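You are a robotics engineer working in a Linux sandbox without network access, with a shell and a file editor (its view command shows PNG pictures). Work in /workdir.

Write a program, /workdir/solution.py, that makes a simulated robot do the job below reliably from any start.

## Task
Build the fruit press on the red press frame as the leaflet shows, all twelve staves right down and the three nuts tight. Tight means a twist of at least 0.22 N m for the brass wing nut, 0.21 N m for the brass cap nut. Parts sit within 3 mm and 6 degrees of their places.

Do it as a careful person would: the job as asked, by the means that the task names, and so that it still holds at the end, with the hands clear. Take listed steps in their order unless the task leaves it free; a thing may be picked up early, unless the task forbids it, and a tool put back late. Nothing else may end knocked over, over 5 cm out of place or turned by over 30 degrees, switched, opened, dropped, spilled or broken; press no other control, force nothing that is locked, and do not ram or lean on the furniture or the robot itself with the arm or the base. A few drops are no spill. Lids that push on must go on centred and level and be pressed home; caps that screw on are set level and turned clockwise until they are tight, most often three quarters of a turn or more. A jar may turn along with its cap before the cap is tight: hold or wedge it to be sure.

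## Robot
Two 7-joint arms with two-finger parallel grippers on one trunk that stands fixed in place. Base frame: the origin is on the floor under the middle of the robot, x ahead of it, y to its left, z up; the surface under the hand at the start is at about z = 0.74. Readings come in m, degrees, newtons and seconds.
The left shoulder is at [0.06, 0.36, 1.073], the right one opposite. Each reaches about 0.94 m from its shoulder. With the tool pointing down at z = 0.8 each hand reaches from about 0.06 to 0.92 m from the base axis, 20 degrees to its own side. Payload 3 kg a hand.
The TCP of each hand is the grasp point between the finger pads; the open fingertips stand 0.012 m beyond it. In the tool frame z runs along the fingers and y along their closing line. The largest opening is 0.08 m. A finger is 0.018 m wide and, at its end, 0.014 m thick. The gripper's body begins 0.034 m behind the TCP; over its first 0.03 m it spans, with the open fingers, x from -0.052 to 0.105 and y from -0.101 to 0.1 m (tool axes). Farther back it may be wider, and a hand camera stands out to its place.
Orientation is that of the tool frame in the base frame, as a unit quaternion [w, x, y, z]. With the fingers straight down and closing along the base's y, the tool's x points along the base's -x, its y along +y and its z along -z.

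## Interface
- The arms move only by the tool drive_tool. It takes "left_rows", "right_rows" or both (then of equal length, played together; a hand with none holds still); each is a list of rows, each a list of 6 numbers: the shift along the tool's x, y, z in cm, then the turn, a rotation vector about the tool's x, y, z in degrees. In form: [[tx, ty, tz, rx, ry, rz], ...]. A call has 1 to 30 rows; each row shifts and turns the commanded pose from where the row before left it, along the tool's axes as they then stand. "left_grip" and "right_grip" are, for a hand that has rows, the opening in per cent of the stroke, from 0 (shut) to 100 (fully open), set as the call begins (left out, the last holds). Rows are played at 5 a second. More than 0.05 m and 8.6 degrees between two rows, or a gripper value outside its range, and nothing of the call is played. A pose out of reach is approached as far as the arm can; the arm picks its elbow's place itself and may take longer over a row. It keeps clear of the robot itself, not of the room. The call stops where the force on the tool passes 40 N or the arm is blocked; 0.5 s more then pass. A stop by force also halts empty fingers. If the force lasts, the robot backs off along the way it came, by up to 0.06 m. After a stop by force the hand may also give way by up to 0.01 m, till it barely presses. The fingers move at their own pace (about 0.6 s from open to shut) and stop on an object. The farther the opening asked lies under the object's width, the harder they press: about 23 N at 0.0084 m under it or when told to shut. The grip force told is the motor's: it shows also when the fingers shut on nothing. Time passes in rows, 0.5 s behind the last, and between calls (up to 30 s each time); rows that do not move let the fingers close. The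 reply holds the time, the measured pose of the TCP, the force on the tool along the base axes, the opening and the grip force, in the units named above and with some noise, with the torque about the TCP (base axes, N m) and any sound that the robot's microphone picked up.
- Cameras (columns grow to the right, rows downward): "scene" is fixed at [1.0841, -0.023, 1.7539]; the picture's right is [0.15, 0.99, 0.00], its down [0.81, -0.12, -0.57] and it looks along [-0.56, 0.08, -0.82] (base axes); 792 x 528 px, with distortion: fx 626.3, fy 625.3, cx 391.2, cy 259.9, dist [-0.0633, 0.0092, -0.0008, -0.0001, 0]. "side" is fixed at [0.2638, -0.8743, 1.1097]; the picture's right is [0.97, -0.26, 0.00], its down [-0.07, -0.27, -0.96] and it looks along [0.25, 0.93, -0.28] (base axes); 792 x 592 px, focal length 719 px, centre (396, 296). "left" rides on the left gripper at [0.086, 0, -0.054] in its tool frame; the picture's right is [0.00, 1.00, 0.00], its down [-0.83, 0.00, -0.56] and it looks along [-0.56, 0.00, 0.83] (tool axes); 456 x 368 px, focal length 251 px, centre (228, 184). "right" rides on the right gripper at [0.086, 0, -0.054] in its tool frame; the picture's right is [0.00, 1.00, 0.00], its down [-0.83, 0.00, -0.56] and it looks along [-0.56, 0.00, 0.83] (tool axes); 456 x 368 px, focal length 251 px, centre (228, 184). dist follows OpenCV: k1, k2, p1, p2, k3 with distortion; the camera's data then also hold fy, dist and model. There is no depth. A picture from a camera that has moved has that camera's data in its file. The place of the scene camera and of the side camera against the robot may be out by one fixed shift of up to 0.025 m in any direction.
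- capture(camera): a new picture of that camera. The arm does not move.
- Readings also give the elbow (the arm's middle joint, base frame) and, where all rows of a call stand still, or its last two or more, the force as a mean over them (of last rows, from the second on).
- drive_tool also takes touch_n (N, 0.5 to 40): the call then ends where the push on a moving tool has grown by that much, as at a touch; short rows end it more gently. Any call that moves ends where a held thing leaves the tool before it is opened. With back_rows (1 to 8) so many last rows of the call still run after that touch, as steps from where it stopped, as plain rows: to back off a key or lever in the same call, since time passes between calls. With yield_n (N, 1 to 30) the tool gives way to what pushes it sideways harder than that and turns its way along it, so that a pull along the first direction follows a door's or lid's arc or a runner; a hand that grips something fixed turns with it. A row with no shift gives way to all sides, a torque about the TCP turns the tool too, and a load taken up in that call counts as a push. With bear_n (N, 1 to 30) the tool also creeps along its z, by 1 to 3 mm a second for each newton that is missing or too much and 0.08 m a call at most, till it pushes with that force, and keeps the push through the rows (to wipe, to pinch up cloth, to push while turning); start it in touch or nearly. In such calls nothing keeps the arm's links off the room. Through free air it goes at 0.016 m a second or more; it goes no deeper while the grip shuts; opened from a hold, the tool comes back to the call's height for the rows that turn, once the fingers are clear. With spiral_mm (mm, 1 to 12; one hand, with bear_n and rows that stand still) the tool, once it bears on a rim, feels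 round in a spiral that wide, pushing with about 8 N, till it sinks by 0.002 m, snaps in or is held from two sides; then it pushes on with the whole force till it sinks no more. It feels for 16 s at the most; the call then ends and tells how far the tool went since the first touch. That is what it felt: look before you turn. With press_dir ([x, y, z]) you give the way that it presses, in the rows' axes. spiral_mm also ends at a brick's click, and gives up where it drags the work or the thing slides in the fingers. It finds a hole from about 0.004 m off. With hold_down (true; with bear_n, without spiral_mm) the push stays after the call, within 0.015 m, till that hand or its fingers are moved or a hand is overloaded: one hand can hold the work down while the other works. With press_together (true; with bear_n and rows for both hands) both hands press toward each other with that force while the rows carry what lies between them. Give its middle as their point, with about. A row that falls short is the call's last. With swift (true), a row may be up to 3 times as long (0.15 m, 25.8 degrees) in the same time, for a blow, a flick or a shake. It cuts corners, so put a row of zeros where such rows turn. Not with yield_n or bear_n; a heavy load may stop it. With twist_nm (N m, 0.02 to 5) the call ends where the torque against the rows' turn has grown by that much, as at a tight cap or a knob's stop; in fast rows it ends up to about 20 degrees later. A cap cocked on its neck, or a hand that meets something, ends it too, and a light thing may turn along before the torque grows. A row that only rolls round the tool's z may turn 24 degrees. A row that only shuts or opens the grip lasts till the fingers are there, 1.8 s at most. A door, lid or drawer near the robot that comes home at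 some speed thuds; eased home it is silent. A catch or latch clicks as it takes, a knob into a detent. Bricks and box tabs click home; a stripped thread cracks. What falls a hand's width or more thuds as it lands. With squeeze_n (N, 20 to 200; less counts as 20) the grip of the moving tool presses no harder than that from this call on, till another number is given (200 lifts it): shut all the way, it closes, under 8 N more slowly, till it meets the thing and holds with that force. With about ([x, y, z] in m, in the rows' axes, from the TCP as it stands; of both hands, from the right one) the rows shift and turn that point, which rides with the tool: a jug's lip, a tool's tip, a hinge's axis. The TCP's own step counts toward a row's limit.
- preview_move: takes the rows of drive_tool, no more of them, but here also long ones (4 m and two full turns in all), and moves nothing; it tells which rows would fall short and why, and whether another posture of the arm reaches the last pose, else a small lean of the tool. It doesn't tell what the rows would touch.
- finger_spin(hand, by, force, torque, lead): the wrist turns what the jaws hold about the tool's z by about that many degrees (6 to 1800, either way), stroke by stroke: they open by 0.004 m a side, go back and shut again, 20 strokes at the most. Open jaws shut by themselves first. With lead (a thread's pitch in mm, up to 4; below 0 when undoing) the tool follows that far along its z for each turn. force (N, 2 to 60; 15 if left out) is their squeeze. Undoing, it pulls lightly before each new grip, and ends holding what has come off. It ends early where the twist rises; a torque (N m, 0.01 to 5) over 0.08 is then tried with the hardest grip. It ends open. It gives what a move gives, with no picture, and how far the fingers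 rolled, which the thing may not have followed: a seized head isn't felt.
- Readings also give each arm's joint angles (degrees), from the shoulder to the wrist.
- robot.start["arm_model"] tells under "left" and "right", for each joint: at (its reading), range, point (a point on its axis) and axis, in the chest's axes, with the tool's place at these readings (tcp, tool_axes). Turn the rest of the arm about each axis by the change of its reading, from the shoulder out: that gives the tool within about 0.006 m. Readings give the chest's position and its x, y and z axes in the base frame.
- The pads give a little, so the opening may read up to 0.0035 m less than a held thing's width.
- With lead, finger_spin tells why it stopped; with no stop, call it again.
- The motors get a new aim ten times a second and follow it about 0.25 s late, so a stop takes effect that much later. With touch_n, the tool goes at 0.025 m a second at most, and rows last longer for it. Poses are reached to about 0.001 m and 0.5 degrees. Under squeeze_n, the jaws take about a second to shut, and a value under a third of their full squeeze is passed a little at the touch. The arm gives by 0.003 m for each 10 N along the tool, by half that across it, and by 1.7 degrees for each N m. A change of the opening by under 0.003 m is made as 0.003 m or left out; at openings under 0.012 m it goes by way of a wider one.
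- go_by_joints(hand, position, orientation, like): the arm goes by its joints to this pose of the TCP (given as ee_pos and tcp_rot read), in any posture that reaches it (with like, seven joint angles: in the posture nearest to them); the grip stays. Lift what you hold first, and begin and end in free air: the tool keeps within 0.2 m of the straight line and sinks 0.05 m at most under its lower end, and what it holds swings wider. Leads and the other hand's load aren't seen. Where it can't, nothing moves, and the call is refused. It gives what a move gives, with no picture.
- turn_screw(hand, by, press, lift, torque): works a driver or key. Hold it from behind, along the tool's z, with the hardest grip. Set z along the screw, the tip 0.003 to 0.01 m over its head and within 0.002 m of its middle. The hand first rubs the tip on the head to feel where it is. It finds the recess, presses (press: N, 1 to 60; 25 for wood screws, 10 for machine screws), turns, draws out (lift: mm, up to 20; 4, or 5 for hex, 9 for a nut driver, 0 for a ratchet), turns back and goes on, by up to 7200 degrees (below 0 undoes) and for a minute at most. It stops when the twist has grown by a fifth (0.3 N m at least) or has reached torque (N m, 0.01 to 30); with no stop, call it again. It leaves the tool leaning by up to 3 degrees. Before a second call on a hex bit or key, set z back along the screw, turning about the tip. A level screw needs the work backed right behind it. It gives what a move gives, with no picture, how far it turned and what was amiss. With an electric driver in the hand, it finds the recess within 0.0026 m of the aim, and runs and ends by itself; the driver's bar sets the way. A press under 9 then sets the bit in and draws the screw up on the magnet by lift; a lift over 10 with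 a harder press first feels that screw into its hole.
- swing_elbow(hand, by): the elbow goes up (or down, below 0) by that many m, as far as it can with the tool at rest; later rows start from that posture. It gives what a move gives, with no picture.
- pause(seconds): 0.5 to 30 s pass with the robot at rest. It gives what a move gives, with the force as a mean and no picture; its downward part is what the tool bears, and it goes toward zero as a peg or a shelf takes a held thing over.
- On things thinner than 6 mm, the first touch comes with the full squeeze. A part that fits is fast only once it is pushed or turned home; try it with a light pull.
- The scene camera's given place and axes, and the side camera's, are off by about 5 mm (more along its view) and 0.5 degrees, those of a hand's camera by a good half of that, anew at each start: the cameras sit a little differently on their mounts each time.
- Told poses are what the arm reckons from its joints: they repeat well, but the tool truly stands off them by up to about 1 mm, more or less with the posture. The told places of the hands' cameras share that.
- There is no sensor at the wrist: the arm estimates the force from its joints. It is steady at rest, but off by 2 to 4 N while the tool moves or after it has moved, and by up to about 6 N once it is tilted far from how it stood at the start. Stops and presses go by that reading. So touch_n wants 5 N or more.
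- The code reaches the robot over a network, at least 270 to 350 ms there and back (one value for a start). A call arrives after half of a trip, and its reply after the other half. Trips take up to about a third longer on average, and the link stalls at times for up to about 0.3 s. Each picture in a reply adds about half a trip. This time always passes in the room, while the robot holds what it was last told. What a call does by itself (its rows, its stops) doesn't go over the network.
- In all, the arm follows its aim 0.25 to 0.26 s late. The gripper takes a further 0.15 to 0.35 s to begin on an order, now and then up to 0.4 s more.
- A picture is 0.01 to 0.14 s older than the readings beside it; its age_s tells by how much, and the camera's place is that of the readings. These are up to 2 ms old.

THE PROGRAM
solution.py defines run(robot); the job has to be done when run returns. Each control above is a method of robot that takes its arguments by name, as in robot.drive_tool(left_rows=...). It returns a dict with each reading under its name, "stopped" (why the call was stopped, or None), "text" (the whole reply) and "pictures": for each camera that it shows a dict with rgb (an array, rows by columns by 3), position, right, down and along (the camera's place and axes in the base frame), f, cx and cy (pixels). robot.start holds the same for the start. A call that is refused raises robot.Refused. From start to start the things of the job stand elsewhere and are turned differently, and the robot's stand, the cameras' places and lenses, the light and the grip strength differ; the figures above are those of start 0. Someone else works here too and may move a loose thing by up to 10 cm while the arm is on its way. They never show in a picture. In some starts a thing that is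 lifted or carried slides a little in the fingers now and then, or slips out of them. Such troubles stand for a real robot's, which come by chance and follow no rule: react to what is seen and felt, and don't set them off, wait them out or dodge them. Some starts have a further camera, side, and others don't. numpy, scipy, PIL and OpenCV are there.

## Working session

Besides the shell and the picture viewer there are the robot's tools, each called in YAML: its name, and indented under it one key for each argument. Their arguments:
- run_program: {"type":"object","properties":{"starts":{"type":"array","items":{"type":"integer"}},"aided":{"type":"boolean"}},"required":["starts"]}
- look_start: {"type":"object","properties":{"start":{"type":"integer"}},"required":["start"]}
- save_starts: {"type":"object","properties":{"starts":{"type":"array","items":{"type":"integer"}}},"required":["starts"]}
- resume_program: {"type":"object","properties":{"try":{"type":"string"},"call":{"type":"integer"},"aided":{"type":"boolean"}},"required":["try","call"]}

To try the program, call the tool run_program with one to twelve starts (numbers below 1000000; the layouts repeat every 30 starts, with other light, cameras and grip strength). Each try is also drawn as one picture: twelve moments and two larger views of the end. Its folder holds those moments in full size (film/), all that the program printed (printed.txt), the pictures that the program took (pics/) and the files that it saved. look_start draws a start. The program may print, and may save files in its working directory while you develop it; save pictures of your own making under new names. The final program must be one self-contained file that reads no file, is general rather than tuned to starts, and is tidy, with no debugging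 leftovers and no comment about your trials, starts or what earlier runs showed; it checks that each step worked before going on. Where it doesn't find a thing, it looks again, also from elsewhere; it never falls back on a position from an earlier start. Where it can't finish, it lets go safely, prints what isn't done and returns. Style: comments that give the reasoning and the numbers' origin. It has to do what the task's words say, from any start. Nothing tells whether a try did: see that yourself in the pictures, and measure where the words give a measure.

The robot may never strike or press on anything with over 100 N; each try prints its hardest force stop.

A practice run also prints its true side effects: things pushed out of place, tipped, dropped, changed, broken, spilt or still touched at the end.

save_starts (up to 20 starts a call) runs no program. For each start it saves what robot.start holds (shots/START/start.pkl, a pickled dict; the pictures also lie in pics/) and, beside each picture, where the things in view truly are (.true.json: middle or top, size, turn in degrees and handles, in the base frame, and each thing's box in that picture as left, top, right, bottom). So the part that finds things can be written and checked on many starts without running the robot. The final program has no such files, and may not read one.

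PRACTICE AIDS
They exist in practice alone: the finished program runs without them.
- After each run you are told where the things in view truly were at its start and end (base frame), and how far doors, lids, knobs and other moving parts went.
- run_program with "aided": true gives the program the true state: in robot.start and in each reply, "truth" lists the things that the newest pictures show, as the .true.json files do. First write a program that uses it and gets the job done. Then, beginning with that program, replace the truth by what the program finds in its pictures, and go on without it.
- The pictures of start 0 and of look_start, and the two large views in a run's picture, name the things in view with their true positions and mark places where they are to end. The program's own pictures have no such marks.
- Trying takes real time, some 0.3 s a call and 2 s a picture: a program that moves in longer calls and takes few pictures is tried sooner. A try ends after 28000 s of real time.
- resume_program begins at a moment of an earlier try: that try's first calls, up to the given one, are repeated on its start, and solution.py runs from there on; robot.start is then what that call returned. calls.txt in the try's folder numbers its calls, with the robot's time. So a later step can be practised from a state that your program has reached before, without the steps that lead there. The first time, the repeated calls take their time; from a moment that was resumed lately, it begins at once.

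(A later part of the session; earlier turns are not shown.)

```bash
cd /workdir; cat src/h_press.py; cat dev/harness.py dev/lib.py dev/build.sh dev/res.sh
```

```text
# --------------------------------------------------------------------------
# The leaflet's steps.
# --------------------------------------------------------------------------

# All three threads have a lead of 1.25 mm, and a nut takes hold 7.7 mm over its seat.
LEAD, NUT_RISE = 1.25 * MM / 360, 7.7 * MM
SEATING = NUT_RISE / LEAD       # degrees from there to the seat
TIGHT = {"wing nut": 0.22, "cap nut": 0.21}
TWIST_NOISE = 0.085             # N m: the arm's estimate scatters by this from move to move
# A weak grip slips round the smooth cap nut at about the mark. Under that twist the nut
# creeps on, 0.4 degrees a second for each N m, and holds 0.025 N m more for each degree:
# so it gains a hundredth in each step, as a step lasts a good second.
CREEP = 0.01


class Press(Hands):
    def build(self):
        self.attempt(self.survey)
        self.give_seats()
        for later, kinds in ((("cage", "stave"), ("cage", "stave")),
                             (("head",), ("head", "collar", "wing nut", "handle", "cap nut"))):
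            self.attempt(self.clear_away, later)
            for kind in kinds:
                for thing in self.all_of(kind):
                    self.attempt(self.screw_on if kind in TIGHT else self.put_in, thing)

    def attempt(self, step, *arguments):
        """Does a step; after trouble it lets go, looks round and begins the step anew."""
        for tries_left in range(4, -1, -1):
            try:
                step(*arguments)
                save(self)  #DEV
                return
            except Trouble as trouble:
                print(f"{trouble}.")
                say('TROUBLE', str(trouble)[:200])  #DEV
                if not tries_left:
                    raise
            self.missed += self.trying
            self.trying = []
            with contextlib.suppress(Trouble):
                self.let_go()
                if self.frame:
                    self.review()

    def give_seats(self):
        """Like parts share out their seats so that the ways are short, and within one arm's reach."""
        def way(start, end):
            stretch = min(max(arm.stretch(start), arm.stretch(end)) for arm in self.arms)
            return norm(end - start) ** 2 + 100 * max(0.0, stretch - REACH + 0.05) ** 2

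        for kind, part in PARTS.items():
            things, seats = self.all_of(kind), [self.frame.pose @ seat for seat in part.seats]
            ways = [[way(thing.middle, place_of(seat)) for seat in seats] for thing in things]
            for k, seat in zip(*optimize.linear_sum_assignment(ways)):
                things[k].seat = seats[seat]

    def clear_away(self, kinds):
        """Sets out the small parts that will be hard to get at once these kinds are built in."""
        for thing in [thing for kind in SMALL for thing in self.all_of(kind, "loose")]:
            for _ in range(4):
                later = self.effort(thing, [Thing(other.kind, other.seat) if other.kind in kinds else other
                                            for other in self.others(thing)])
                plan = later > DEAR and self.effort(thing, self.others(thing)) < later - 0.2 and self.plan_setting_out(thing)
                say('clear?', thing.kind, f'later {later:.2f}', plan and round(plan.first, 2))  #DEV
                if not plan:
                    break
                self.set_out(thing, plan)

    def inspect(self, arm, thing, poses, state):
        """Looks whether a thing that was let go is at one of the poses, within the
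        3 mm that the job allows; if not, it counts as loose again."""
        view, others = arm.look(), self.others(thing)
        seen = match_edges(thing.kind, [view], others, poses, 0.004, 2)
        off = norm(place_of(seen.pose) - place_of(poses[0]))
        say('inspect', thing.kind, mmdeg(inv(poses[0]) @ seen.pose), f'e{seen.edges:.2f} c{seen.colour:.2f}')  #DEV
        if seen.rating < RATING_FOUND or off > 0.003:
            thing.state = "loose"
            raise Trouble(f"the {thing.kind} is not in its place")
        thing.pose, thing.state = flat(*place_of(poses[0]), yaw_of(seen.pose)), state

    def put_in(self, thing):
        plan = self.take(thing)
        self.fit_in(plan.arm, plan.goal)
        self.release(plan.arm)
        self.inspect(plan.arm, thing, [plan.goal], "built in")

    # ---- the nuts

    def screw_on(self, nut):
        if nut.state == "loose":
            self.start_nut(nut)
        self.tighten(nut)

    def start_nut(self, nut):
        """Sets a nut on its stud and turns it under light pressure till it holds."""
        plan = self.take(nut)
        arm, goal = plan.arm, plan.goal
        for _ in range(3):
            # The wrist winds back beforehand, so that the first stroke is a long one.
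            self.travel(arm, lifted(goal @ inv(arm.hold), PARTS[nut.kind].entry * MM + 0.025))
            goal = goal @ turn(Z * -arm.roll(10 - arm.roll_room(-1)))
            seat = self.fit_in(arm, goal, NUT_RISE)
            turned = arm.roll(min(235.0, arm.roll_room()), 8.5, bear_n=5)
            # A light pull: a nut that has taken hold keeps the hand from rising.
            low = arm.pose[2, 3]
            arm.slide(0.007 * Z, 0.001, touch_n=7)
            risen = arm.pose[2, 3] - low
            say('started', nut.kind, f'turned {turned:.0f} z {(low - seat[2, 3] + arm.hold[2, 3] * -1) / MM:.2f} risen {risen / MM:.2f}', arm.force, arm.stopped)  #DEV
            if arm.stopped and risen < 0.004:
                nut.state, nut.seat, nut.arm, nut.turned, nut.twists = "started", seat, arm, turned, []
                self.release(arm, 0.02)
                return
        raise Trouble(f"the {nut.kind} does not take its thread")

    def nut_pose(self, nut, yaw):
        return flat(*place_of(nut.seat), yaw) @ shift(z=max(0.0, NUT_RISE - nut.turned * LEAD))

    def grip_nut(self, arm, nut):
        """Shuts the fingers on a nut, with the TCP put back on the stud's axis first."""
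        grip = PARTS[nut.kind].grips[0]
        nut.pose = self.nut_pose(nut, yaw_of(arm.pose @ FINGERS_DOWN))
        arm.follow(between(arm.pose, nut.pose @ grip.pose, 0.005), touch_n=TOUCH if arm.pose[2, 3] > nut.pose[2, 3] + 0.03 else None)
        arm.set_grip(0.0)
        if not grip.fits(arm.gap):
            raise Trouble(f"the {nut.kind} could not be gripped on its stud")

    def tighten(self, nut):
        """Runs a nut down in long strokes, then in short steps till the twist is
        surely over what is asked."""
        arm, grip = nut.arm, PARTS[nut.kind].grips[0]
        period, wide = (180, 0.056) if nut.kind == "wing nut" else (36, 0.04)
        self.travel(arm, lifted(self.nut_pose(nut, yaw_of(arm.pose @ FINGERS_DOWN)) @ grip.pose, HOVER), wide)
        yaws = yaw_of(arm.pose @ FINGERS_DOWN) + np.arange(-period / 2, period / 2, 9)
        self.inspect(arm, nut, [self.nut_pose(nut, yaw) for yaw in yaws], "started")
        arm.roll(-wrap(yaw_of(nut.pose) - yaw_of(arm.pose @ FINGERS_DOWN), period))
        self.grip_nut(arm, nut)
        while not self.is_tight(nut):
            if len(nut.twists) > 400:
                raise Trouble(f"the {nut.kind} does not get tight")
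            if arm.roll_room() < 10:
                arm.set_grip(wide)
                arm.roll(-(arm.roll_room(-1) // period) * period, 24.0)
                self.grip_nut(arm, nut)
            far = SEATING - 220 - nut.turned
            early = bool(nut.twists) and nut.twists[-1][1] > 0.45
            if far < 10 or early:
                nut.turned += arm.roll(6.0, rest=0)
            else:
                nut.turned += arm.roll(min(far, arm.roll_room()), twist_nm=0.6)
            nut.twists.append((nut.turned, arm.torque[2]))
            say(f'turn {nut.turned:.0f} T {arm.torque[2]:.2f} F', arm.force, arm.gap, arm.stopped)  #DEV
            if abs(nut.turned - SEATING + 220) < 5: save(self)  #DEV
        self.release(arm, 0.012)
        yaws = yaw_of(arm.pose @ FINGERS_DOWN) + np.arange(-period / 2, period / 2, 9)
        self.inspect(arm, nut, [self.nut_pose(nut, yaw) for yaw in yaws], "built in")

    def is_tight(self, nut):
        """Whether the last readings of the twist, less those of the nut running free
        and less three times their scatter, make 1.4 times the mark."""
        free = [twist for turned, twist in nut.twists[:-1] if turned < SEATING - 80]
        if len(free) < 3:
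            return False
        counts = np.arange(1, len(nut.twists) + 1)
        means = np.cumsum([twist for _, twist in nut.twists[::-1]]) / counts - np.mean(free)
        sure = means - 3 * TWIST_NOISE * np.sqrt(1 / counts + 1 / len(free))
        return bool((sure * (1 + CREEP * counts) > 1.4 * TIGHT[nut.kind]).any())


def run(robot):
    press = Press(robot)
    press = begin(robot, Press)  #DEV
    try:
        press.build()
    except Trouble:
        with contextlib.suppress(Trouble):
            press.let_go()
    for arm in press.arms:
        with contextlib.suppress(Trouble):
            press.park(arm)
    left = [thing.kind for thing in press.things if thing.state in ("loose", "started")]
    if left or len(press.all_of("cap nut", "built in")) < 1:
        print("Not done:", ", ".join(left) or "the whole press")
    else:
        print("The press is built.")


# ---------------- dev harness ----------------
import pickle, os, time as _time
np.set_printoptions(precision=2, suppress=True, linewidth=200)
RESUME=None
class Proxy:
    def __init__(s, robot, start, n=0): s.r=robot; s.start=start; s.Refused=robot.Refused; s.n=n; s.t=0; s.shop=None; s.log=open('log.txt','w')
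    def __getattr__(s, name):
        f=getattr(s.r,name)
        def g(**k):
            s.n+=1; r=f(**k); s.t=r.get('time',s.t)
            kk={a:(len(b) if a.endswith('rows') else b) for a,b in k.items()}
            side='left' if 'left_rows' in k or 'left' in(k.get('hand'),k.get('camera')) else 'right'
            print(s.n,s.t,name,kk,r.get(side+'_ee_pos'),'gap',r.get(side+'_finger_gap'),'F',r.get(side+'_force'),'T',r.get(side+'_ft_torque'),r.get('stopped'),'|',[l for l in r['text'].split('\n') if not l.startswith(('left','right','chest','time','stopped','taken'))],file=s.log,flush=True)
            if name=='capture' and s.shop:
                a=s.shop.arms[side=='right']
                pickle.dump(dict(side=side,tool=a.pose,gap=a.gap,mount=a.mount,hold=a.hold,load=s.shop.things.index(a.load) if a.load else None,things=[(t.kind,t.pose,t.state) for t in s.shop.things],pic=r['pictures'][side]),open(f'view{s.n:04d}.pkl','wb'))
            return r
        return g
SAY=open('say.txt','w')
def say(*a): print(f'[{PX.n} {PX.t:.0f}s]',*[x[x.find(':')+2:][17:50] if isinstance(x,str) and x.startswith('stopped') else ' '.join(str(np.round(x,1)).split()) if isinstance(x,np.ndarray) else x for x in a],flush=True,file=SAY)
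def mmdeg(T): return np.r_[place_of(T)/MM,rotvec_of(T)]
def save(shop):
    idx=lambda t: None if t is None else shop.things.index(t)
    pickle.dump(dict(start={k:v for k,v in PX.start.items() if k!='pictures'},things=[{k:v.side if k=='arm' else v for k,v in t.__dict__.items() if k!='shape'} for t in shop.things],frame=idx(shop.frame),table=shop.table,active=shop.active and shop.active.side,
        arms=[(a.mount,a.hold,idx(a.load),{k:v for k,v in a.reply.items() if k!='pictures'}) for a in shop.arms]),open(f'state{PX.n:04d}.pkl','wb'))
def begin(robot, cls, resume=None):
    global PX
    resume=resume or (RESUME if robot.start['time']>1 else None)
    if resume:
        class cls(cls):
            def attempt(s,f,*a):
                if f.__name__=='survey' or (a and getattr(a[0],'state','')=='built in') or (f.__name__=='clear_away' and not s.all_of(a[0][-1],'loose')): return
                return super().attempt(f,*a)
            def give_seats(s): pass
    if not resume:
        PX=Proxy(robot,robot.start); shop=PX.shop=cls(PX); return shop
    d=pickle.load(open(f'/workdir/runs/{resume[0]}/state{resume[1]:04d}.pkl','rb'))
    PX=Proxy(robot,d['start'],resume[1]); shop=PX.shop=cls(PX); shop.things=[]
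    for t in d['things']:
        o=Thing(t['kind'],t['pose']); o.__dict__.update(t); shop.things.append(o); o.arm=shop.arms[t.get('arm',d['active'])=='right']
    shop.frame=shop.things[d['frame']]; shop.table=d['table']; shop.active=shop.arms[d['active']=='right']
    for a,(m,h,l,r) in zip(shop.arms,d['arms']):
        a.mount,a.hold,a.load=m,h,None if l is None else shop.things[l]; a.read(r)
    return shop
def steps(s,*fs):
    import traceback
    try:
        for f in fs: f();save(s);say('done',f.__name__)
    except Exception:
        say(traceback.format_exc());save(s);print('FAILED',traceback.format_exc().splitlines()[-1])
import pickle,sys,glob,time,os,json
for _f in sorted(glob.glob('/workdir/src/[a-z]_*.py')): exec(compile(open(_f).read(),_f,'exec'))
np.set_printoptions(precision=3,suppress=True,linewidth=200)
class R: pass
def fake(s):
    r=R();r.start=pickle.load(open(f'/workdir/shots/{s%30}/start.pkl','rb'));return r
def survey(d):
    c,out,truth=pickle.load(open(d+'/views.pkl','rb'));r=fake(int(d.split('start')[-1]));arms={h:Arm(r,h) for h in('left','right')};vs=[]
    for h,pose,gap,pic in out:
        a=arms[h];a.pose=pose;a.gap=gap;vs.append(View(pic,a))
    return c,arms,vs,truth
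def row(ims):
    h=max(i.shape[0] for i in ims);return np.hstack([cv2.copyMakeBorder(i,0,h-i.shape[0],0,4,0) for i in ims])
def col(ims):
    w=max(i.shape[1] for i in ims);return np.vstack([cv2.copyMakeBorder(i,0,4,0,w-i.shape[1],0) for i in ims])
def grid(ims,n): return col([row(ims[k:k+n]) for k in range(0,len(ims),n)])
def draw(v,things,at=None,size=None,scale=2,fingers=False,text='',block=None,gamma=1,dot=8):
    size=size or v.image.shape[1::-1]
    o=np.zeros(2) if at is None else np.round(v.pixels(apply(inv(v.camera),at))-np.array(size)/2)
    im=cv2.warpAffine(v.image[...,::-1].copy(),np.array([[scale,0,-o[0]*scale],[0,scale,-o[1]*scale]],float),(int(size[0]*scale),int(size[1]*scale)),flags=cv2.INTER_CUBIC)
    im=(255*(np.clip(im,0,255)/255.)**gamma).astype('u1');B=v.blockers(things if block is None else block)
    for sh,T in v.blockers(things)[0 if fingers else 1:]:
        P,_=v.edges(sh,T,B if sh is not v.fingers else [])
        for q in (v.pixels(apply(T,P))-o)*scale: cv2.circle(im,tuple(int(a) for a in np.round(q*8)),dot,(0,255,0),-1,cv2.LINE_AA,3)
    cv2.putText(im,text,(2,14),0,.45,(0,255,255),1);return im
def loadview(run,n):
    d=pickle.load(open(f'/workdir/runs/{run}/view{n:04d}.pkl','rb'));a=Arm(fake(int(run.split('start')[-1])),d['side']);a.pose,a.gap,a.mount,a.hold=d['tool'],d['gap'],d['mount'],d['hold']
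    things=[Thing(*t) for t in d['things']];a.load=None if d['load'] is None else things[d['load']]
    return View(d['pic'],a),things
def views(run): return [int(f[-8:-4]) for f in sorted(glob.glob(f'/workdir/runs/{run}/view0*.pkl'))]
def mmdeg(T): return np.r_[place_of(T)/MM,rotvec_of(T)]
def say(*a): print(*a)
def loadstate(run,n=None):
    f=sorted(glob.glob(f'/workdir/runs/{run}*/state*.pkl'))[-1] if n is None else glob.glob(f'/workdir/runs/{run}*/state{n:04d}.pkl')[0]
    d=pickle.load(open(f,'rb'));r=R();r.start=d['start'];shop=Press(r);shop.things=[]
    for t in d['things']:
        o=Thing(t['kind'],t['pose']); o.__dict__.update(t); shop.things.append(o)
    shop.frame=shop.things[d['frame']]; shop.table=d['table']; shop.active=shop.arms[d['active']=='right']
    for a,(m,h,l,r) in zip(shop.arms,d['arms']):
        a.mount,a.hold,a.load=m,h,None if l is None else shop.things[l]; a.read(r)
    return shop
def blame(s,arm,pose,gap,thing,lifts=(0,.02,.05)):
    q=arm.natural(pose)
    if q is None: return 'reach'
    P,r=arm.balls(pose,q,gap,False);c=[(round(min(clearance(P+l*Z,r,[t]) for l in lifts)*1000,1),t.kind) for t in s.others(thing)]
    return sorted(c)[:2],round(arm.slack(q)),round(((P[:,2]-r).min()-s.table)*1000,1)
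def layout(n):
    s=Press(fake(n));s.things=[Thing(*t) for t in pickle.load(open('/workdir/dev/layouts.pkl','rb'))[n] if t[1][0,3]>.05];s.frame=s.things[2];return s
def advance(s,stage):
    cage,head=s.all_of('cage')[0],s.all_of('head')[0]
    if stage>=1: cage.pose=s.frame.pose@at_mm(z=45)@turn(Z*90)
    if stage>=2:
        for k,t in enumerate(s.all_of('stave')): t.pose=cage.pose@turn(Z*(15+30*k))@at_mm(x=66)
    if stage>=3: head.pose=s.frame.pose@at_mm(z=142)@turn(Z*90)
cd /workdir; cat src/[a-z]_*.py "$@" > solution.py
# res.sh run call [extra.py]: dev build that resumes from a saved state
cd /workdir; r=$(basename $(ls -d runs/$1* | head -1)); echo "RESUME=('$r',$2)" > /tmp/res.py; sh dev/build.sh dev/harness.py /tmp/res.py $3; ls runs/$r/state$(printf %04d $2).pkl
```

```bash
cd /workdir; for r in 32 52 43; do echo == $r; grep -v "^\[[0-9]* [0-9]*s\] \(aim\|hold\|lowered\|grasp\|turn\)" runs/025_start$r/say.txt | cut -c1-170 | head -70; done
```

```text
== 32
[18 32s] calibrated [499.8 -50.4 740.1] -179.98 0.79 8
[18 32s] survey head [(array([ 108., -452.]), 0.69)] True
[18 32s] survey cage [(array([ 86., 407.]), 0.78)] True
[18 32s] survey handle [(array([-159.,  319.]), 0.59), (array([ -79., -183.]), 0.38), (array([ -66., -183.]), 0.33)] True
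[18 32s] survey cap nut [(array([ -47., -402.]), 0.74), (array([-155.,  -57.]), 0.43), (array([-185.,  115.]), 0.42)] True
[18 32s] survey wing nut [(array([-182.,  118.]), 0.75), (array([-154.,  -62.]), 0.73), (array([-127.,  188.]), 0.19)] False
[18 32s] survey wing nut [(array([-154.,  -62.]), 0.73), (array([ 241., -705.]), 0.33), (array([-127.,  188.]), 0.19)] False
[18 32s] survey collar [(array([ 72., 159.]), 0.78), (array([ -62., -135.]), 0.74), (array([ 71., 150.]), 0.35)] True
[18 32s] survey collar [(array([ -62., -135.]), 0.74), (array([-260.,  240.]), 0.35), (array([-260.,  253.]), 0.35)] True
[18 32s] clear? collar later 2.02 False
[18 32s] clear? collar later 0.69 False
[18 32s] clear? wing nut later 0.46 False
[18 32s] clear? wing nut later 0.40 False
[18 32s] clear? cap nut later 0.14 False
[18 32s] pick cage left 0.17/0.19 rough False slant False lean 0 yaw -26 -> -105
[21 62s] spot cage [0.8] [ 0.6 0.2 0.6 -0.1 -0. -0.1]
[33 90s] inspect cage [ 0.3 0.2 -0.1 0. 0. 0.1] e0.78 c0.29
[33 90s] pick stave right 0.19/0.19 rough False slant False lean 0 yaw 90 -> 75
[36 99s] spot stave [0.04, 0.67, 0.36] [ 31.5 20.8 0.7 40. 83.4 -40. ]
[36 99s] TROUBLE no hand can take the stave to its seat
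[52 133s] spot stave [0.11, 0.46, 0.4] [ 0. 263.9 136.7 65.4 0. 0. ]
[52 133s] spot stave [0.78] [ 3.8 -0.1 -0.1 -0. 0. 0.5]
[52 133s] spot stave [0.75] [ 3.6 0.1 0. 0. -0.1 0.4]
[52 133s] spot stave [0.75] [ 4.3 -0.2 -0.6 -0. 0.1 -1.4]
[52 133s] spot stave [0.75] [ 4.1 -0.1 -0.4 -0.1 0.2 -0.3]
[52 133s] spot stave [0.7] [ 4.1 0.1 -0. 0.1 0.1 -0.8]
[52 133s] spot stave [0.07, 0.41, 0.19] [257.1 33.4 1.4 45.4 81.4 -45.4]
[52 133s] spot stave [0.74] [ 3.7 -0. -0.1 -0. -0.1 -0.1]
[52 133s] spot stave [0.78] [ 3.5 -0.4 -0.3 -0.1 0. 0. ]
[52 133s] spot stave [0.76] [ 4. -0.2 0.3 -0. -0.1 -0.2]
[52 133s] spot stave [0.76] [ 3.9 0.3 0.6 0. -0.1 -0.9]
[52 133s] spot stave [0.72] [ 3.9 0.2 0.4 0.1 -0. -0.7]
[52 133s] spot head [0.72] [ 1.3 -0.1 0.9 0.1 -0. 0.1]
[52 133s] spot handle [0.56, 0.56, 0.31] [-0.1 -0.9 0.3 -0. -0. -0.5]
[52 133s] spot cap nut [0.63] [-0.6 1.7 -0. -0. 0. 0.2]
[52 133s] spot wing nut [0.71, 0.71, 0.18] [-0.5 0. 0. 0. 1.9 -0. ]
[52 133s] spot wing nut [0.72, 0.72, 0.19] [ 0.4 0.2 0.1 -0. -0.5 -0. ]
[52 133s] spot collar [0.79] [ 0. -0.1 -0.1 0. -0. 0. ]
[52 133s] spot collar [0.73] [-0.4 -0.1 0. 0. -0. 0. ]
[52 133s] TROUBLE no hand can take the stave to its seat
[68 173s] spot stave [0.11, 0.46, 0.23] [ -0.1 256.4 143.1 70.8 -0. -0. ]
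[68 173s] spot stave [0.8] [ 0. -0.3 0.3 -0. 0. -0.6]
[68 173s] spot stave [0.74] [ 0.7 -1.7 1.2 -0.1 0.1 -1.2]
[68 173s] spot stave [0.78] [-0.5 0.1 -0.3 0.1 0.1 1.7]
[68 173s] spot stave [0.8] [-0.2 -0. 0. 0.1 0. 0.4]
[68 173s] spot stave [0.71] [-0.2 -0.1 0.1 0. 0.1 0.7]
[68 173s] spot stave [0.08, 0.43, 0.21] [255.3 34.2 1.3 44.7 81.6 -44.7]
[68 173s] spot stave [0.76] [-0. -0. -0.1 0. 0. 0.3]
[68 173s] spot stave [0.76] [-0.1 0.1 0.1 0. 0.1 -0.1]
[68 173s] spot stave [0.77] [-0.1 0.5 0.3 -0. 0. -0.1]
[68 173s] spot stave [0.79] [-0.2 0.1 0.2 0. 0.1 0.6]
[68 173s] spot stave [0.74] [-0.1 0.1 0.1 -0. -0. 0.4]
[68 173s] spot head [0.71] [-0.9 0.3 -0.9 -0. 0.2 -0.2]
[68 173s] spot handle [0.61] [ 0.5 -0.1 -0.2 -0.1 0. 0. ]
[68 173s] spot cap nut [0.66] [ 1.4 -0.5 0. -0. -0. -9.7]
[68 173s] spot wing nut [0.73, 0.73, 0.2] [ 0.7 0. -0.1 -0. -1.9 0. ]
[68 173s] spot wing nut [0.75, 0.75, 0.16] [-0.5 -0. -0.2 0. 0.7 0. ]
[68 173s] spot collar [0.8] [-0. 0. -0.1 0. -0. 0. ]
[68 173s] spot collar [0.77] [ 0.4 0. 0.3 -0. -0. -0. ]
[68 173s] TROUBLE no hand can take the stave to its seat
[84 213s] spot stave [0.09, 0.44, 0.22] [ -0.4 256. 145. 71.2 0. 0. ]
[84 213s] spot stave [0.79] [ 0.4 0.5 -0.6 -0. -0. -0.6]
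[84 213s] spot stave [0.74] [-0. 1. -0.4 0. -0. 1.1]
[84 213s] spot stave [0.79] [ 0.4 -0.6 0.5 -0.1 -0. 0.6]
[84 213s] spot stave [0.77] [ 0.4 -0.5 0.3 -0.1 -0.1 0.8]
[84 213s] spot stave [0.72] [ 0.4 -0.6 -0.2 -0. -0.1 0.3]
[84 213s] spot stave [0.07, 0.44, 0.23] [256.1 31. 1. 44.2 81.9 -44.2]
[84 213s] spot stave [0.8] [ 0.1 -0.2 0.3 -0. -0. -0.9]
[84 213s] spot stave [0.79] [ 0.1 -0.3 -0. -0. 0. -0.2]
[84 213s] spot stave [0.8] [ 0.2 -0.2 -0.1 0. -0. 0.4]
== 52
[22 42s] calibrated [ 450.1 -148.3 739.8] 0.16 0.88 10
[22 42s] survey head [(array([ -55., -316.]), 0.78)] True
[22 42s] survey cage [(array([ 32., 345.]), 0.67)] True
[22 42s] survey handle [(array([-151.,  350.]), 0.56), (array([-274., -145.]), 0.31), (array([-295.,   59.]), 0.27)] True
[22 42s] survey cap nut [(array([ -44., -413.]), 0.69), (array([-112., -143.]), 0.43), (array([-156.,   48.]), 0.39)] True
[22 42s] survey wing nut [(array([-162.,   47.]), 0.74), (array([-116., -149.]), 0.74), (array([ 274., -710.]), 0.33)] False
[22 42s] survey wing nut [(array([-116., -149.]), 0.74), (array([ 274., -710.]), 0.33), (array([ 231., -694.]), 0.32)] False
[22 42s] survey collar [(array([ 111., -128.]), 0.78), (array([-139.,  -79.]), 0.75), (array([-131.,  -81.]), 0.34)] True
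[22 42s] survey collar [(array([-139.,  -79.]), 0.75), (array([-139.,  -71.]), 0.4), (array([-131.,  -81.]), 0.34)] True
[22 42s] clear? collar later 0.67 False
[22 42s] clear? collar later 0.67 False
[22 42s] clear? wing nut later 0.52 False
[22 42s] clear? wing nut later 0.71 False
[22 42s] clear? cap nut later 0.18 False
[22 42s] pick cage left 0.17/0.19 rough False slant False lean 0 yaw -78 -> -75
[25 70s] spot cage [0.82] [-1.3 -0.4 0.2 0.1 -0.2 -0.3]
[36 96s] inspect cage [-0.4 -0.5 -0. 0. -0. -0.2] e0.83 c0.24
[36 96s] pick stave left 0.42/0.42 rough False slant False lean 0 yaw -90 -> -105
[38 101s] spot stave [0.87] [ 0.3 0.8 -0.2 -0. 0. -0.1]
[49 128s] inspect stave [ 1.1 -0.3 0.1 0. -0. -0.3] e0.67 c0.60
[49 128s] pick stave left 0.12/0.41 rough False slant False lean 0 yaw -90 -> 45
[51 132s] spot stave [0.87] [ 0.3 0.8 -0.1 -0. -0. 0. ]
[62 160s] inspect stave [-0.7 -0.4 0. 0. -0. -0.2] e0.73 c0.88
[62 160s] pick stave left 0.10/0.49 rough False slant False lean 0 yaw -90 -> -165
[64 166s] spot stave [0.87] [ 0.5 0.4 -0.2 0. 0. 0.2]
[75 194s] inspect stave [-0.1 1.3 -0.1 0. -0.1 -0.7] e0.77 c0.86
[75 194s] pick stave left 0.01/0.40 rough False slant False lean 0 yaw -90 -> -15
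[77 199s] spot stave [0.89] [ 0.3 0.4 -0.2 0. 0. 0.2]
[88 227s] inspect stave [ 0.5 -0.3 -0.1 0. 0. -0. ] e0.82 c0.96
[88 227s] pick stave left 0.01/0.16 rough False slant False lean 0 yaw -90 -> 135
[90 233s] spot stave [0.87] [ 0.4 -0. -0.2 0. 0. -0.3]
[101 261s] inspect stave [-0.7 -0.3 -0.1 0. -0.1 -0.2] e0.81 c0.92
[101 261s] pick stave left 0.02/0.04 rough False slant False lean 0 yaw -90 -> -75
[103 267s] spot stave [0.84] [ 0.2 -0. -0.2 0. 0.1 -0.2]
[114 294s] inspect stave [-0.7 0.3 -0. 0. -0. -0.2] e0.82 c0.61
[114 294s] TROUBLE no hand can take the stave to its seat
[133 330s] spot stave [0.74] [-0.1 -0.8 0.8 -0.1 -0.1 -2.4]
[133 330s] spot stave [0.73] [ 0.1 -0.5 1.6 -0. -0.1 -0.5]
[133 330s] spot stave [0.74] [ 0.3 -0.5 0.7 -0. -0.1 -0.8]
[133 330s] spot stave [0.8] [ 0.8 -0.6 0. -0. -0.1 0.2]
[133 330s] spot stave [0.76] [ 0.8 -0.4 -0.2 -0. 0.1 0.9]
[133 330s] spot stave [0.75] [-0. -0.5 0.5 -0. -0. -1. ]
[133 330s] spot head [0.78] [-0.2 -0.4 0. -0.1 0. -0.1]
[133 330s] spot handle [0.64] [-0.6 1.1 0. -0. 0. 0.1]
[133 330s] spot cap nut [0.73] [ 0.2 0.3 -0.6 -0. -0. -2.3]
[133 330s] spot wing nut [0.72, 0.72] [ 0.8 -0.5 0.2 -0. -1.4 -0. ]
[133 330s] spot wing nut [0.69, 0.69] [ 0.3 0.2 -0.2 -0. -0.2 0. ]
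[133 330s] spot collar [0.75] [ 0.1 0.1 0.2 0. -0. 0. ]
[133 330s] spot collar [0.7] [ 0.1 -0.3 0.4 -0. -0. -0. ]
[133 330s] TROUBLE no hand can take the stave to its seat
[153 372s] spot stave [0.8] [-0.2 0. 1.2 -0.1 -0. 2.4]
[153 372s] spot stave [0.78] [-0.3 0.1 0.3 -0. 0. 0.3]
[153 372s] spot stave [0.77] [-0.4 0.1 0.7 0. -0. 1.2]
[153 372s] spot stave [0.77] [-1.2 0. 1.1 -0.1 0. -0.7]
[153 372s] spot stave [0.83] [-1.3 -0.1 1. -0.1 -0. -0.6]
[153 372s] spot stave [0.77] [ 0.9 -0.1 -0.7 -0. -0. 1.2]
[153 372s] spot head [0.79] [ 0.7 0.2 0.1 -0. -0.1 -0. ]
[153 372s] spot handle [0.65] [-0.6 -0.9 0.3 -0. 0. -0.1]
[153 372s] spot cap nut [0.74] [-1. -1. -0.5 0. -0. 9. ]
[153 372s] spot wing nut [0.73, 0.74] [-1. -0.5 -0.2 -0. 1.7 0. ]
[153 372s] spot wing nut [0.73, 0.73] [ 0.1 0.2 0.2 0. 0.4 -0. ]
[153 372s] spot collar [0.8] [-0.9 -0.1 -0.1 0. -0. -0. ]
[153 372s] spot collar [0.8] [ 0.1 0.3 -0.6 0. -0. 0. ]
[153 372s] TROUBLE no hand can take the stave to its seat
[173 415s] spot stave [0.76] [ 0.8 -0.2 1.1 -0.1 0. -0.4]
[173 415s] spot stave [0.73] [ 0.1 0.5 0.3 -0.1 -0.1 0.3]
[173 415s] spot stave [0.74] [ 0.3 0.5 0. 0. -0.1 -0.3]
[173 415s] spot stave [0.77] [ 1.2 0.4 -0.9 0. -0. 0.7]
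[173 415s] spot stave [0.75] [ 0.5 0.6 0.1 0.1 -0.2 -0.2]
[173 415s] spot stave [0.74] [-0.7 -0. 0.5 -0. -0. -1.2]
== 43
[22 42s] calibrated [449.7 50.5 740.1] 0.06 0.89 10
[22 42s] survey head [(array([ -38., -319.]), 0.76)] True
[22 42s] survey cage [(array([147., 382.]), 0.81)] True
[22 42s] survey handle [(array([-121.,  430.]), 0.69), (array([-66., -69.]), 0.35), (array([-295.,  -60.]), 0.28)] True
[22 42s] survey cap nut [(array([ -74., -456.]), 0.71), (array([-107.,  -97.]), 0.43), (array([-124.,  126.]), 0.43)] True
[22 42s] survey wing nut [(array([-106., -100.]), 0.75), (array([-132.,  126.]), 0.69), (array([ 231., -698.]), 0.41)] False
[22 42s] survey wing nut [(array([-132.,  126.]), 0.69), (array([ 231., -698.]), 0.41), (array([ 282., -711.]), 0.37)] False
[22 42s] survey collar [(array([-167.,   18.]), 0.81), (array([187.,  61.]), 0.71), (array([179.,  61.]), 0.36)] True
[22 42s] survey collar [(array([187.,  61.]), 0.71), (array([179.,  61.]), 0.36), (array([-259.,  210.]), 0.31)] True
[22 42s] clear? collar later 0.49 False
[22 42s] clear? collar later 0.58 False
[22 42s] clear? wing nut later 0.50 False
[22 42s] clear? wing nut later 0.61 False
[22 42s] clear? cap nut later 0.67 False
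[22 42s] pick cage left 0.18/0.21 rough False slant False lean 0 yaw -6 -> -105
[25 77s] spot cage [0.16, 0.84, 0.28] [66.7 74.7 -0.5 0. 0. -0.2]
[25 77s] pick cage left 0.02/0.05 rough False slant False lean 0 yaw -7 -> -105
[27 81s] spot cage [0.85] [ 0.4 0.1 -0. 0. 0. 0. ]
[32 93s] TROUBLE the cage slipped out of the left hand
[51 126s] spot stave [0.84] [ 0.1 -0.4 -1. -0. 0.1 -0.5]
[51 126s] spot stave [0.82] [ 0.6 -0.2 -0.7 -0. 0. -0.1]
[51 126s] spot stave [0.84] [ 0.6 -0.3 -0.5 -0. 0. 0.2]
[51 126s] spot stave [0.8] [ 0.6 -0.3 -0.5 -0. 0. -0.3]
[51 126s] spot stave [0.82] [ 0.7 -0.3 -0.4 -0.1 -0. -0.9]
[51 126s] spot stave [0.77] [ 0.3 -0.2 -0.1 0. 0.1 1.4]
[51 126s] spot stave [0.84] [ 0.1 0. -0.1 -0. 0. 0.5]
[51 126s] spot stave [0.84] [ 0.1 -0.2 -0.1 -0. 0. -0.1]
[51 126s] spot stave [0.86] [ 0. -0.2 0.2 -0.1 0. 0.2]
[51 126s] spot stave [0.86] [-0.1 0.2 0.1 -0.1 0.1 0.3]
[51 126s] spot stave [0.79] [ 0.1 1.9 -0.2 0. 0. 0.6]
[51 126s] spot stave [0.82] [ 0.5 0.4 -0.1 -0.1 -0.1 0.7]
[51 126s] spot head [0.74] [-0.2 0.5 0.3 0. 0.1 -0. ]
[51 126s] spot cage [0.65, 0.23] [-247.8 170.2 -241.9 -0.2 -0.1 11.5]
[51 126s] spot handle [0.64] [ 0.5 0.8 -0.9 -0. 0. 0. ]
[51 126s] spot cap nut [0.73] [ 0. 0.3 -0.1 0. -0. 3.4]
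[51 126s] spot wing nut [0.75, 0.75] [ 1.2 0.5 -0.2 0. -1.3 -0. ]
[51 126s] spot wing nut [0.77, 0.77] [ 0.3 -0.5 0.2 0. 0.8 0. ]
[51 126s] spot collar [0.81] [ 0.1 -0.7 -0.4 0. 0. 0. ]
[51 126s] spot collar [0.73] [-0.6 0.9 0.1 0. -0. 0. ]
[51 126s] pick cage left 0.17/0.17 rough False slant False lean 0 yaw 15 -> -75
[54 144s] spot cage [0.65] [ 1.3 0.1 -0.1 -0. -0.1 0.1]
[69 195s] spiral [ 2.2 -2.3 2.2 -0.3 -0.1 0.3] None
[73 201s] inspect cage [ 2.5 -1.4 -0.2 0. -0. 0.4] e0.60 c0.29
[73 201s] TROUBLE the cage is not in its place
[92 236s] spot stave [0.85] [-0.3 0.1 -0.3 -0. -0. 0.1]
[92 236s] spot stave [0.76] [-0. -0.1 0.2 -0.1 0. -0.3]
[92 236s] spot stave [0.78] [-0.2 0.1 0.1 -0. 0.1 -0.5]
[92 236s] spot stave [0.77] [-0.1 0.2 -0.1 -0. 0.1 0.3]
[92 236s] spot stave [0.82] [ 0.2 0.1 -0.1 0. -0. -0.1]
[92 236s] spot stave [0.75] [-0.3 0.2 0.1 -0.1 0.1 -1. ]
[92 236s] spot stave [0.86] [ 0.1 0.6 0.6 -0. 0. 0.3]
[92 236s] spot stave [0.78] [-0.4 0.3 0.1 -0. 0. 0. ]
[92 236s] spot stave [0.84] [-0.2 0.2 -0.1 0. 0. 0.1]
[92 236s] spot stave [0.86] [-0.4 0.2 0.1 -0. 0. -0.4]
[92 236s] spot stave [0.83] [-0.2 -1.1 0.1 -0.1 -0.1 -0.5]
[92 236s] spot stave [0.76] [ 0.4 -0.1 -0.5 0. -0.1 -0.4]
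[92 236s] spot head [0.79] [ 0.2 -0. -0.7 0. -0. 0. ]
[92 236s] spot cage [0.26, 0.19] [198.5 -30.6 -46.4 0.1 -0.5 89.8]
[92 236s] spot handle [0.63] [ 0.1 -1.2 0.7 0. 0. 0.3]
[92 236s] spot cap nut [0.68] [ 0.4 0.3 0.2 0. -0. 6.9]
[92 236s] spot wing nut [0.76, 0.76] [-1.1 0.1 0.4 -0. 1. 0. ]
[92 236s] spot wing nut [0.73, 0.73] [ 0.1 0.3 -0.2 -0. 0.3 0. ]
[92 236s] spot collar [0.8] [-0. 0.4 0.6 0. 0. 0. ]
[92 236s] spot collar [0.7] [-0.2 0.1 0.1 0. -0. -0. ]
[92 236s] pick cage right 0.01/0.03 rough False slant False lean 1 yaw 76 -> 75
[94 248s] spot cage [] None
[101 264s] spot cage [0.23, 0.19] [-126.6 -75.3 -48.6 0.1 -0.6 94.3]
[105 280s] spot cage [0.3, 0.26] [ 59.2 -304.2 -49.2 0.3 -0.5 56.6]
[111 294s] spot cage [0.27, 0.18] [-129.1 15.7 -48. -0. -0.5 109.3]
[115 308s] spot cage [0.38, 0.25] [-423.1 -342.5 -51.6 -0.2 -0.8 168.9]
```

```bash
cd /workdir; ls runs/025_start32 | head -60; cat runs/025_start32/printed.txt | tail -20; ls runs/025_start32/film; cat dev/dry.py
```

```text
calls.txt
film
film.png
log.txt
pics
printed.txt
say.txt
solution.py
state0018.pkl
state0033.pkl
view0003.pkl
view0005.pkl
view0007.pkl
view0009.pkl
view0012.pkl
view0014.pkl
view0016.pkl
view0018.pkl
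view0021.pkl
view0028.pkl
view0033.pkl
view0036.pkl
view0041.pkl
view0043.pkl
view0045.pkl
view0048.pkl
view0050.pkl
view0052.pkl
view0057.pkl
view0059.pkl
view0061.pkl
view0064.pkl
view0066.pkl
view0068.pkl
view0073.pkl
view0075.pkl
view0077.pkl
view0080.pkl
view0082.pkl
view0084.pkl
view0089.pkl
view0091.pkl
view0093.pkl
view0096.pkl
view0098.pkl
view0100.pkl
no hand can take the stave to its seat.
no hand can take the stave to its seat.
no hand can take the stave to its seat.
no hand can take the stave to its seat.
no hand can take the stave to its seat.
Not done: stave, stave, stave, stave, stave, stave, stave, stave, stave, stave, stave, stave, head, handle, cap nut, wing nut, wing nut, collar, collar
00_0s.png
01_20s.png
02_32s.png
03_70s.png
04_87s.png
05_102s.png
06_123s.png
07_142s.png
08_173s.png
09_207s.png
10_235s.png
11_268s.png
"""dry.py layouts...: kinematic dry run of the planning (no vision, no contact)"""
exec(open('/workdir/dev/lib.py').read())
LOG=[]
def say(*a): LOG.append(' '.join(map(str,a)))
def save(s): pass
class Fake:
    class Refused(Exception): pass
    def __init__(s,n): s.start=dict(fake(n).start); s.t=0
    def drive_tool(s,**k):
        side='left' if 'left_rows' in k else 'right';a=s.shop.arms[side=='right'];r=dict(a.reply);pose,q=a.pose,a.joints;r['stopped']=None
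        for w in k[side+'_rows']:
            assert norm(w[:3])<=5 and (norm(w[3:])<=8.6 or (norm(w[:5])==0 and abs(w[5])<=24)),w
            pose=pose@shift(*np.array(w[:3])/100)@turn(w[3:]);q2=a.solve(pose,q,10,.1)
            if q2 is None or a.slack(q2)<0: LOG.append(f'!! joint end {side} {q2} {place_of(pose)}')
            q=q if q2 is None else q2;s.t+=.2
            if 'touch_n' not in k and norm(w)>0:
                O=[t for t in s.shop.others(a.load) if t is not s.shop.target]
                c=[(clearance(*a.balls(pose,q,a.gap,False),[t],.001),t.kind) for t in O]
                if min(c)[0]<0: LOG.append(f'!! hits {min(c)} {side} {place_of(pose)}')
        s.t+=.85
        x,y,z,w=Rotation.from_matrix(pose[:3,:3]).as_quat();r[side+'_tcp_rot']=[w,x,y,z];r[side+'_ee_pos']=place_of(pose);r[side+'_joint angles']=q
        if side+'_grip' in k: r[side+'_finger_gap']=k[side+'_grip']*.0008 or s.shop.width
        return r
class V:
    def share(s,*a): return 1
Arm.look=lambda s:V()
class Dry(Press):
    target=None
    def survey(s): pass
    def review(s): pass
    def spot(s,*a): return True
    def check_hold(s,*a): return 0
    def aim(s,*a): return np.eye(4)
    def grasp(s,arm,t,g): s.width=g.width;s.target=t;Press.grasp(s,arm,t,g)
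    def lower(s,arm,goal): arm.slide(-(arm.load.pose[2,3]-goal[2,3])*Z,touch_n=10);return 0
    def inspect(s,arm,t,poses,state): t.pose,t.state=poses[0],state
    def screw_on(s,t): s.put_in(t)
    def attempt(s,f,*a):
        try: f(*a)
        except Trouble as e:
            LOG.append(f'!! TROUBLE {e} {a and hasattr(a[0],"pose") and (a[0].middle-place_of(s.frame.pose))*1000}')
            for arm in s.arms: arm.load=None
            if hasattr(a[0],'pose'): a[0].pose=a[0].seat;a[0].state='built in'
if __name__=='__main__':
  for n in map(int,sys.argv[1:]):
    LOG.clear();t0=time.time();r=Fake(n);s=r.shop=Dry(r);s.things=layout(n).things;s.frame=s.things[2]
    for t in s.things:
        if t.kind=='leaflet': t.state='fixed'
    s.build()
    picks=[l for l in LOG if l.startswith('pick')]
    print(n,f'cpu {time.time()-t0:.0f} sim {r.t:.0f} picks {len(picks)}',*[ '|'.join(l.split()[1:2]+[w for w in l.split() if '/' in w]+l.split('lean')[1].split()[:1]+['R']*('rough True' in l)+['S']*('slant True' in l)) for l in picks if 'rough True' in l or float(l.split('/')[0].split()[-1])>.8 or float(l.split('/')[1].split()[0])>2.6],*list(dict.fromkeys(l for l in LOG if l.startswith('!!')))[:4],flush=True)
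    open(f'/tmp/dry{n}.txt','w').write('\n'.join(LOG))
```

```bash
cd /workdir; for r in 31 38 39 43 45 52 57; do echo == $r; grep -E "\] (pick|TROUBLE|hold)" runs/025_start$r/say.txt | awk '/pick/{n++; p=$4" "$5} /TROUBLE/{print n, $0} /hold/{ s=$0; gsub(/[\[\]]/," ",s); split(s,a," "); o=(a[5]=="nut")?1:0; x=a[5+o];z=a[7+o];ry=a[9+o]; if (x*x+z*z>6 || ry*ry>9) print n,$0}' | cut -c1-130 | head -12; grep -c "\] pick" runs/025_start$r/say.txt; done
```

```text
== 31
6 [96 249s] hold stave [-5.4 -0.1 3.4 -0.2 0.9 -0.6] match 0.79 0.85 gap 0.0095
13 [190 497s] hold stave [-3.3 -0.1 2.4 -0.1 0.7 0.1] match 0.75 0.75 gap 0.0097
14 [207 543s] TROUBLE the stave slipped out of the right hand
14 [225 579s] TROUBLE no hand can take the stave to its seat
14 [243 618s] TROUBLE no hand can take the stave to its seat
14 [261 658s] TROUBLE no hand can take the stave to its seat
14 [279 698s] TROUBLE no hand can take the stave to its seat
14
== 38
16 [233 592s] TROUBLE the collar is not in its place
17 [300 723s] TROUBLE no hand can take the collar to its seat
17 [320 766s] TROUBLE no hand can take the collar to its seat
17 [340 810s] TROUBLE no hand can take the collar to its seat
17 [360 855s] TROUBLE no hand can take the collar to its seat
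17
== 39
14 [199 532s] TROUBLE the collar could not be gripped
19 [259 742s] TROUBLE the collar is not in its place
22 [350 967s] TROUBLE the collar does not go into its place
23 [415 1122s] TROUBLE the collar does not go into its place
24 [480 1282s] TROUBLE the collar does not go into its place
25 [545 1442s] TROUBLE the collar does not go into its place
25
== 43
2 [32 93s] TROUBLE the cage slipped out of the left hand
3 [61 162s] hold cage [-0.2 0.2 -3.5 -0.3 0.2 0. ] match 0.47 0.67 gap 0.015
3 [73 201s] TROUBLE the cage is not in its place
4 [140 377s] TROUBLE the cage was not found
5 [208 561s] TROUBLE the cage was not found
6 [276 743s] TROUBLE the cage was not found
6
== 45
3 [54 159s] TROUBLE the cage slipped out of the left hand
13 [199 518s] TROUBLE the stave slipped out of the right hand
14 [221 562s] TROUBLE no hand can take the stave to its seat
14 [241 601s] TROUBLE no hand can take the stave to its seat
14 [261 643s] TROUBLE no hand can take the stave to its seat
14 [281 685s] TROUBLE no hand can take the stave to its seat
14
== 52
2 [44 113s] hold stave [-2.2 -0. 1.3 -0.1 0.3 -0. ] match 0.84 0.84 gap 0.01
4 [70 180s] hold stave [-2.1 -0.1 1.6 -0. 0.7 -0. ] match 0.77 0.77 gap 0.0096
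7 [114 294s] TROUBLE no hand can take the stave to its seat
7 [133 330s] TROUBLE no hand can take the stave to its seat
7 [153 372s] TROUBLE no hand can take the stave to its seat
7 [173 415s] TROUBLE no hand can take the stave to its seat
7 [193 457s] TROUBLE no hand can take the stave to its seat
7
== 57
14 [206 542s] TROUBLE the head could not be gripped
17 [264 677s] TROUBLE the collar is not in its place
18 [323 808s] TROUBLE no hand can take the collar to its seat
18 [343 851s] TROUBLE no hand can take the collar to its seat
18 [363 898s] TROUBLE no hand can take the collar to its seat
18 [383 944s] TROUBLE no hand can take the collar to its seat
18
```

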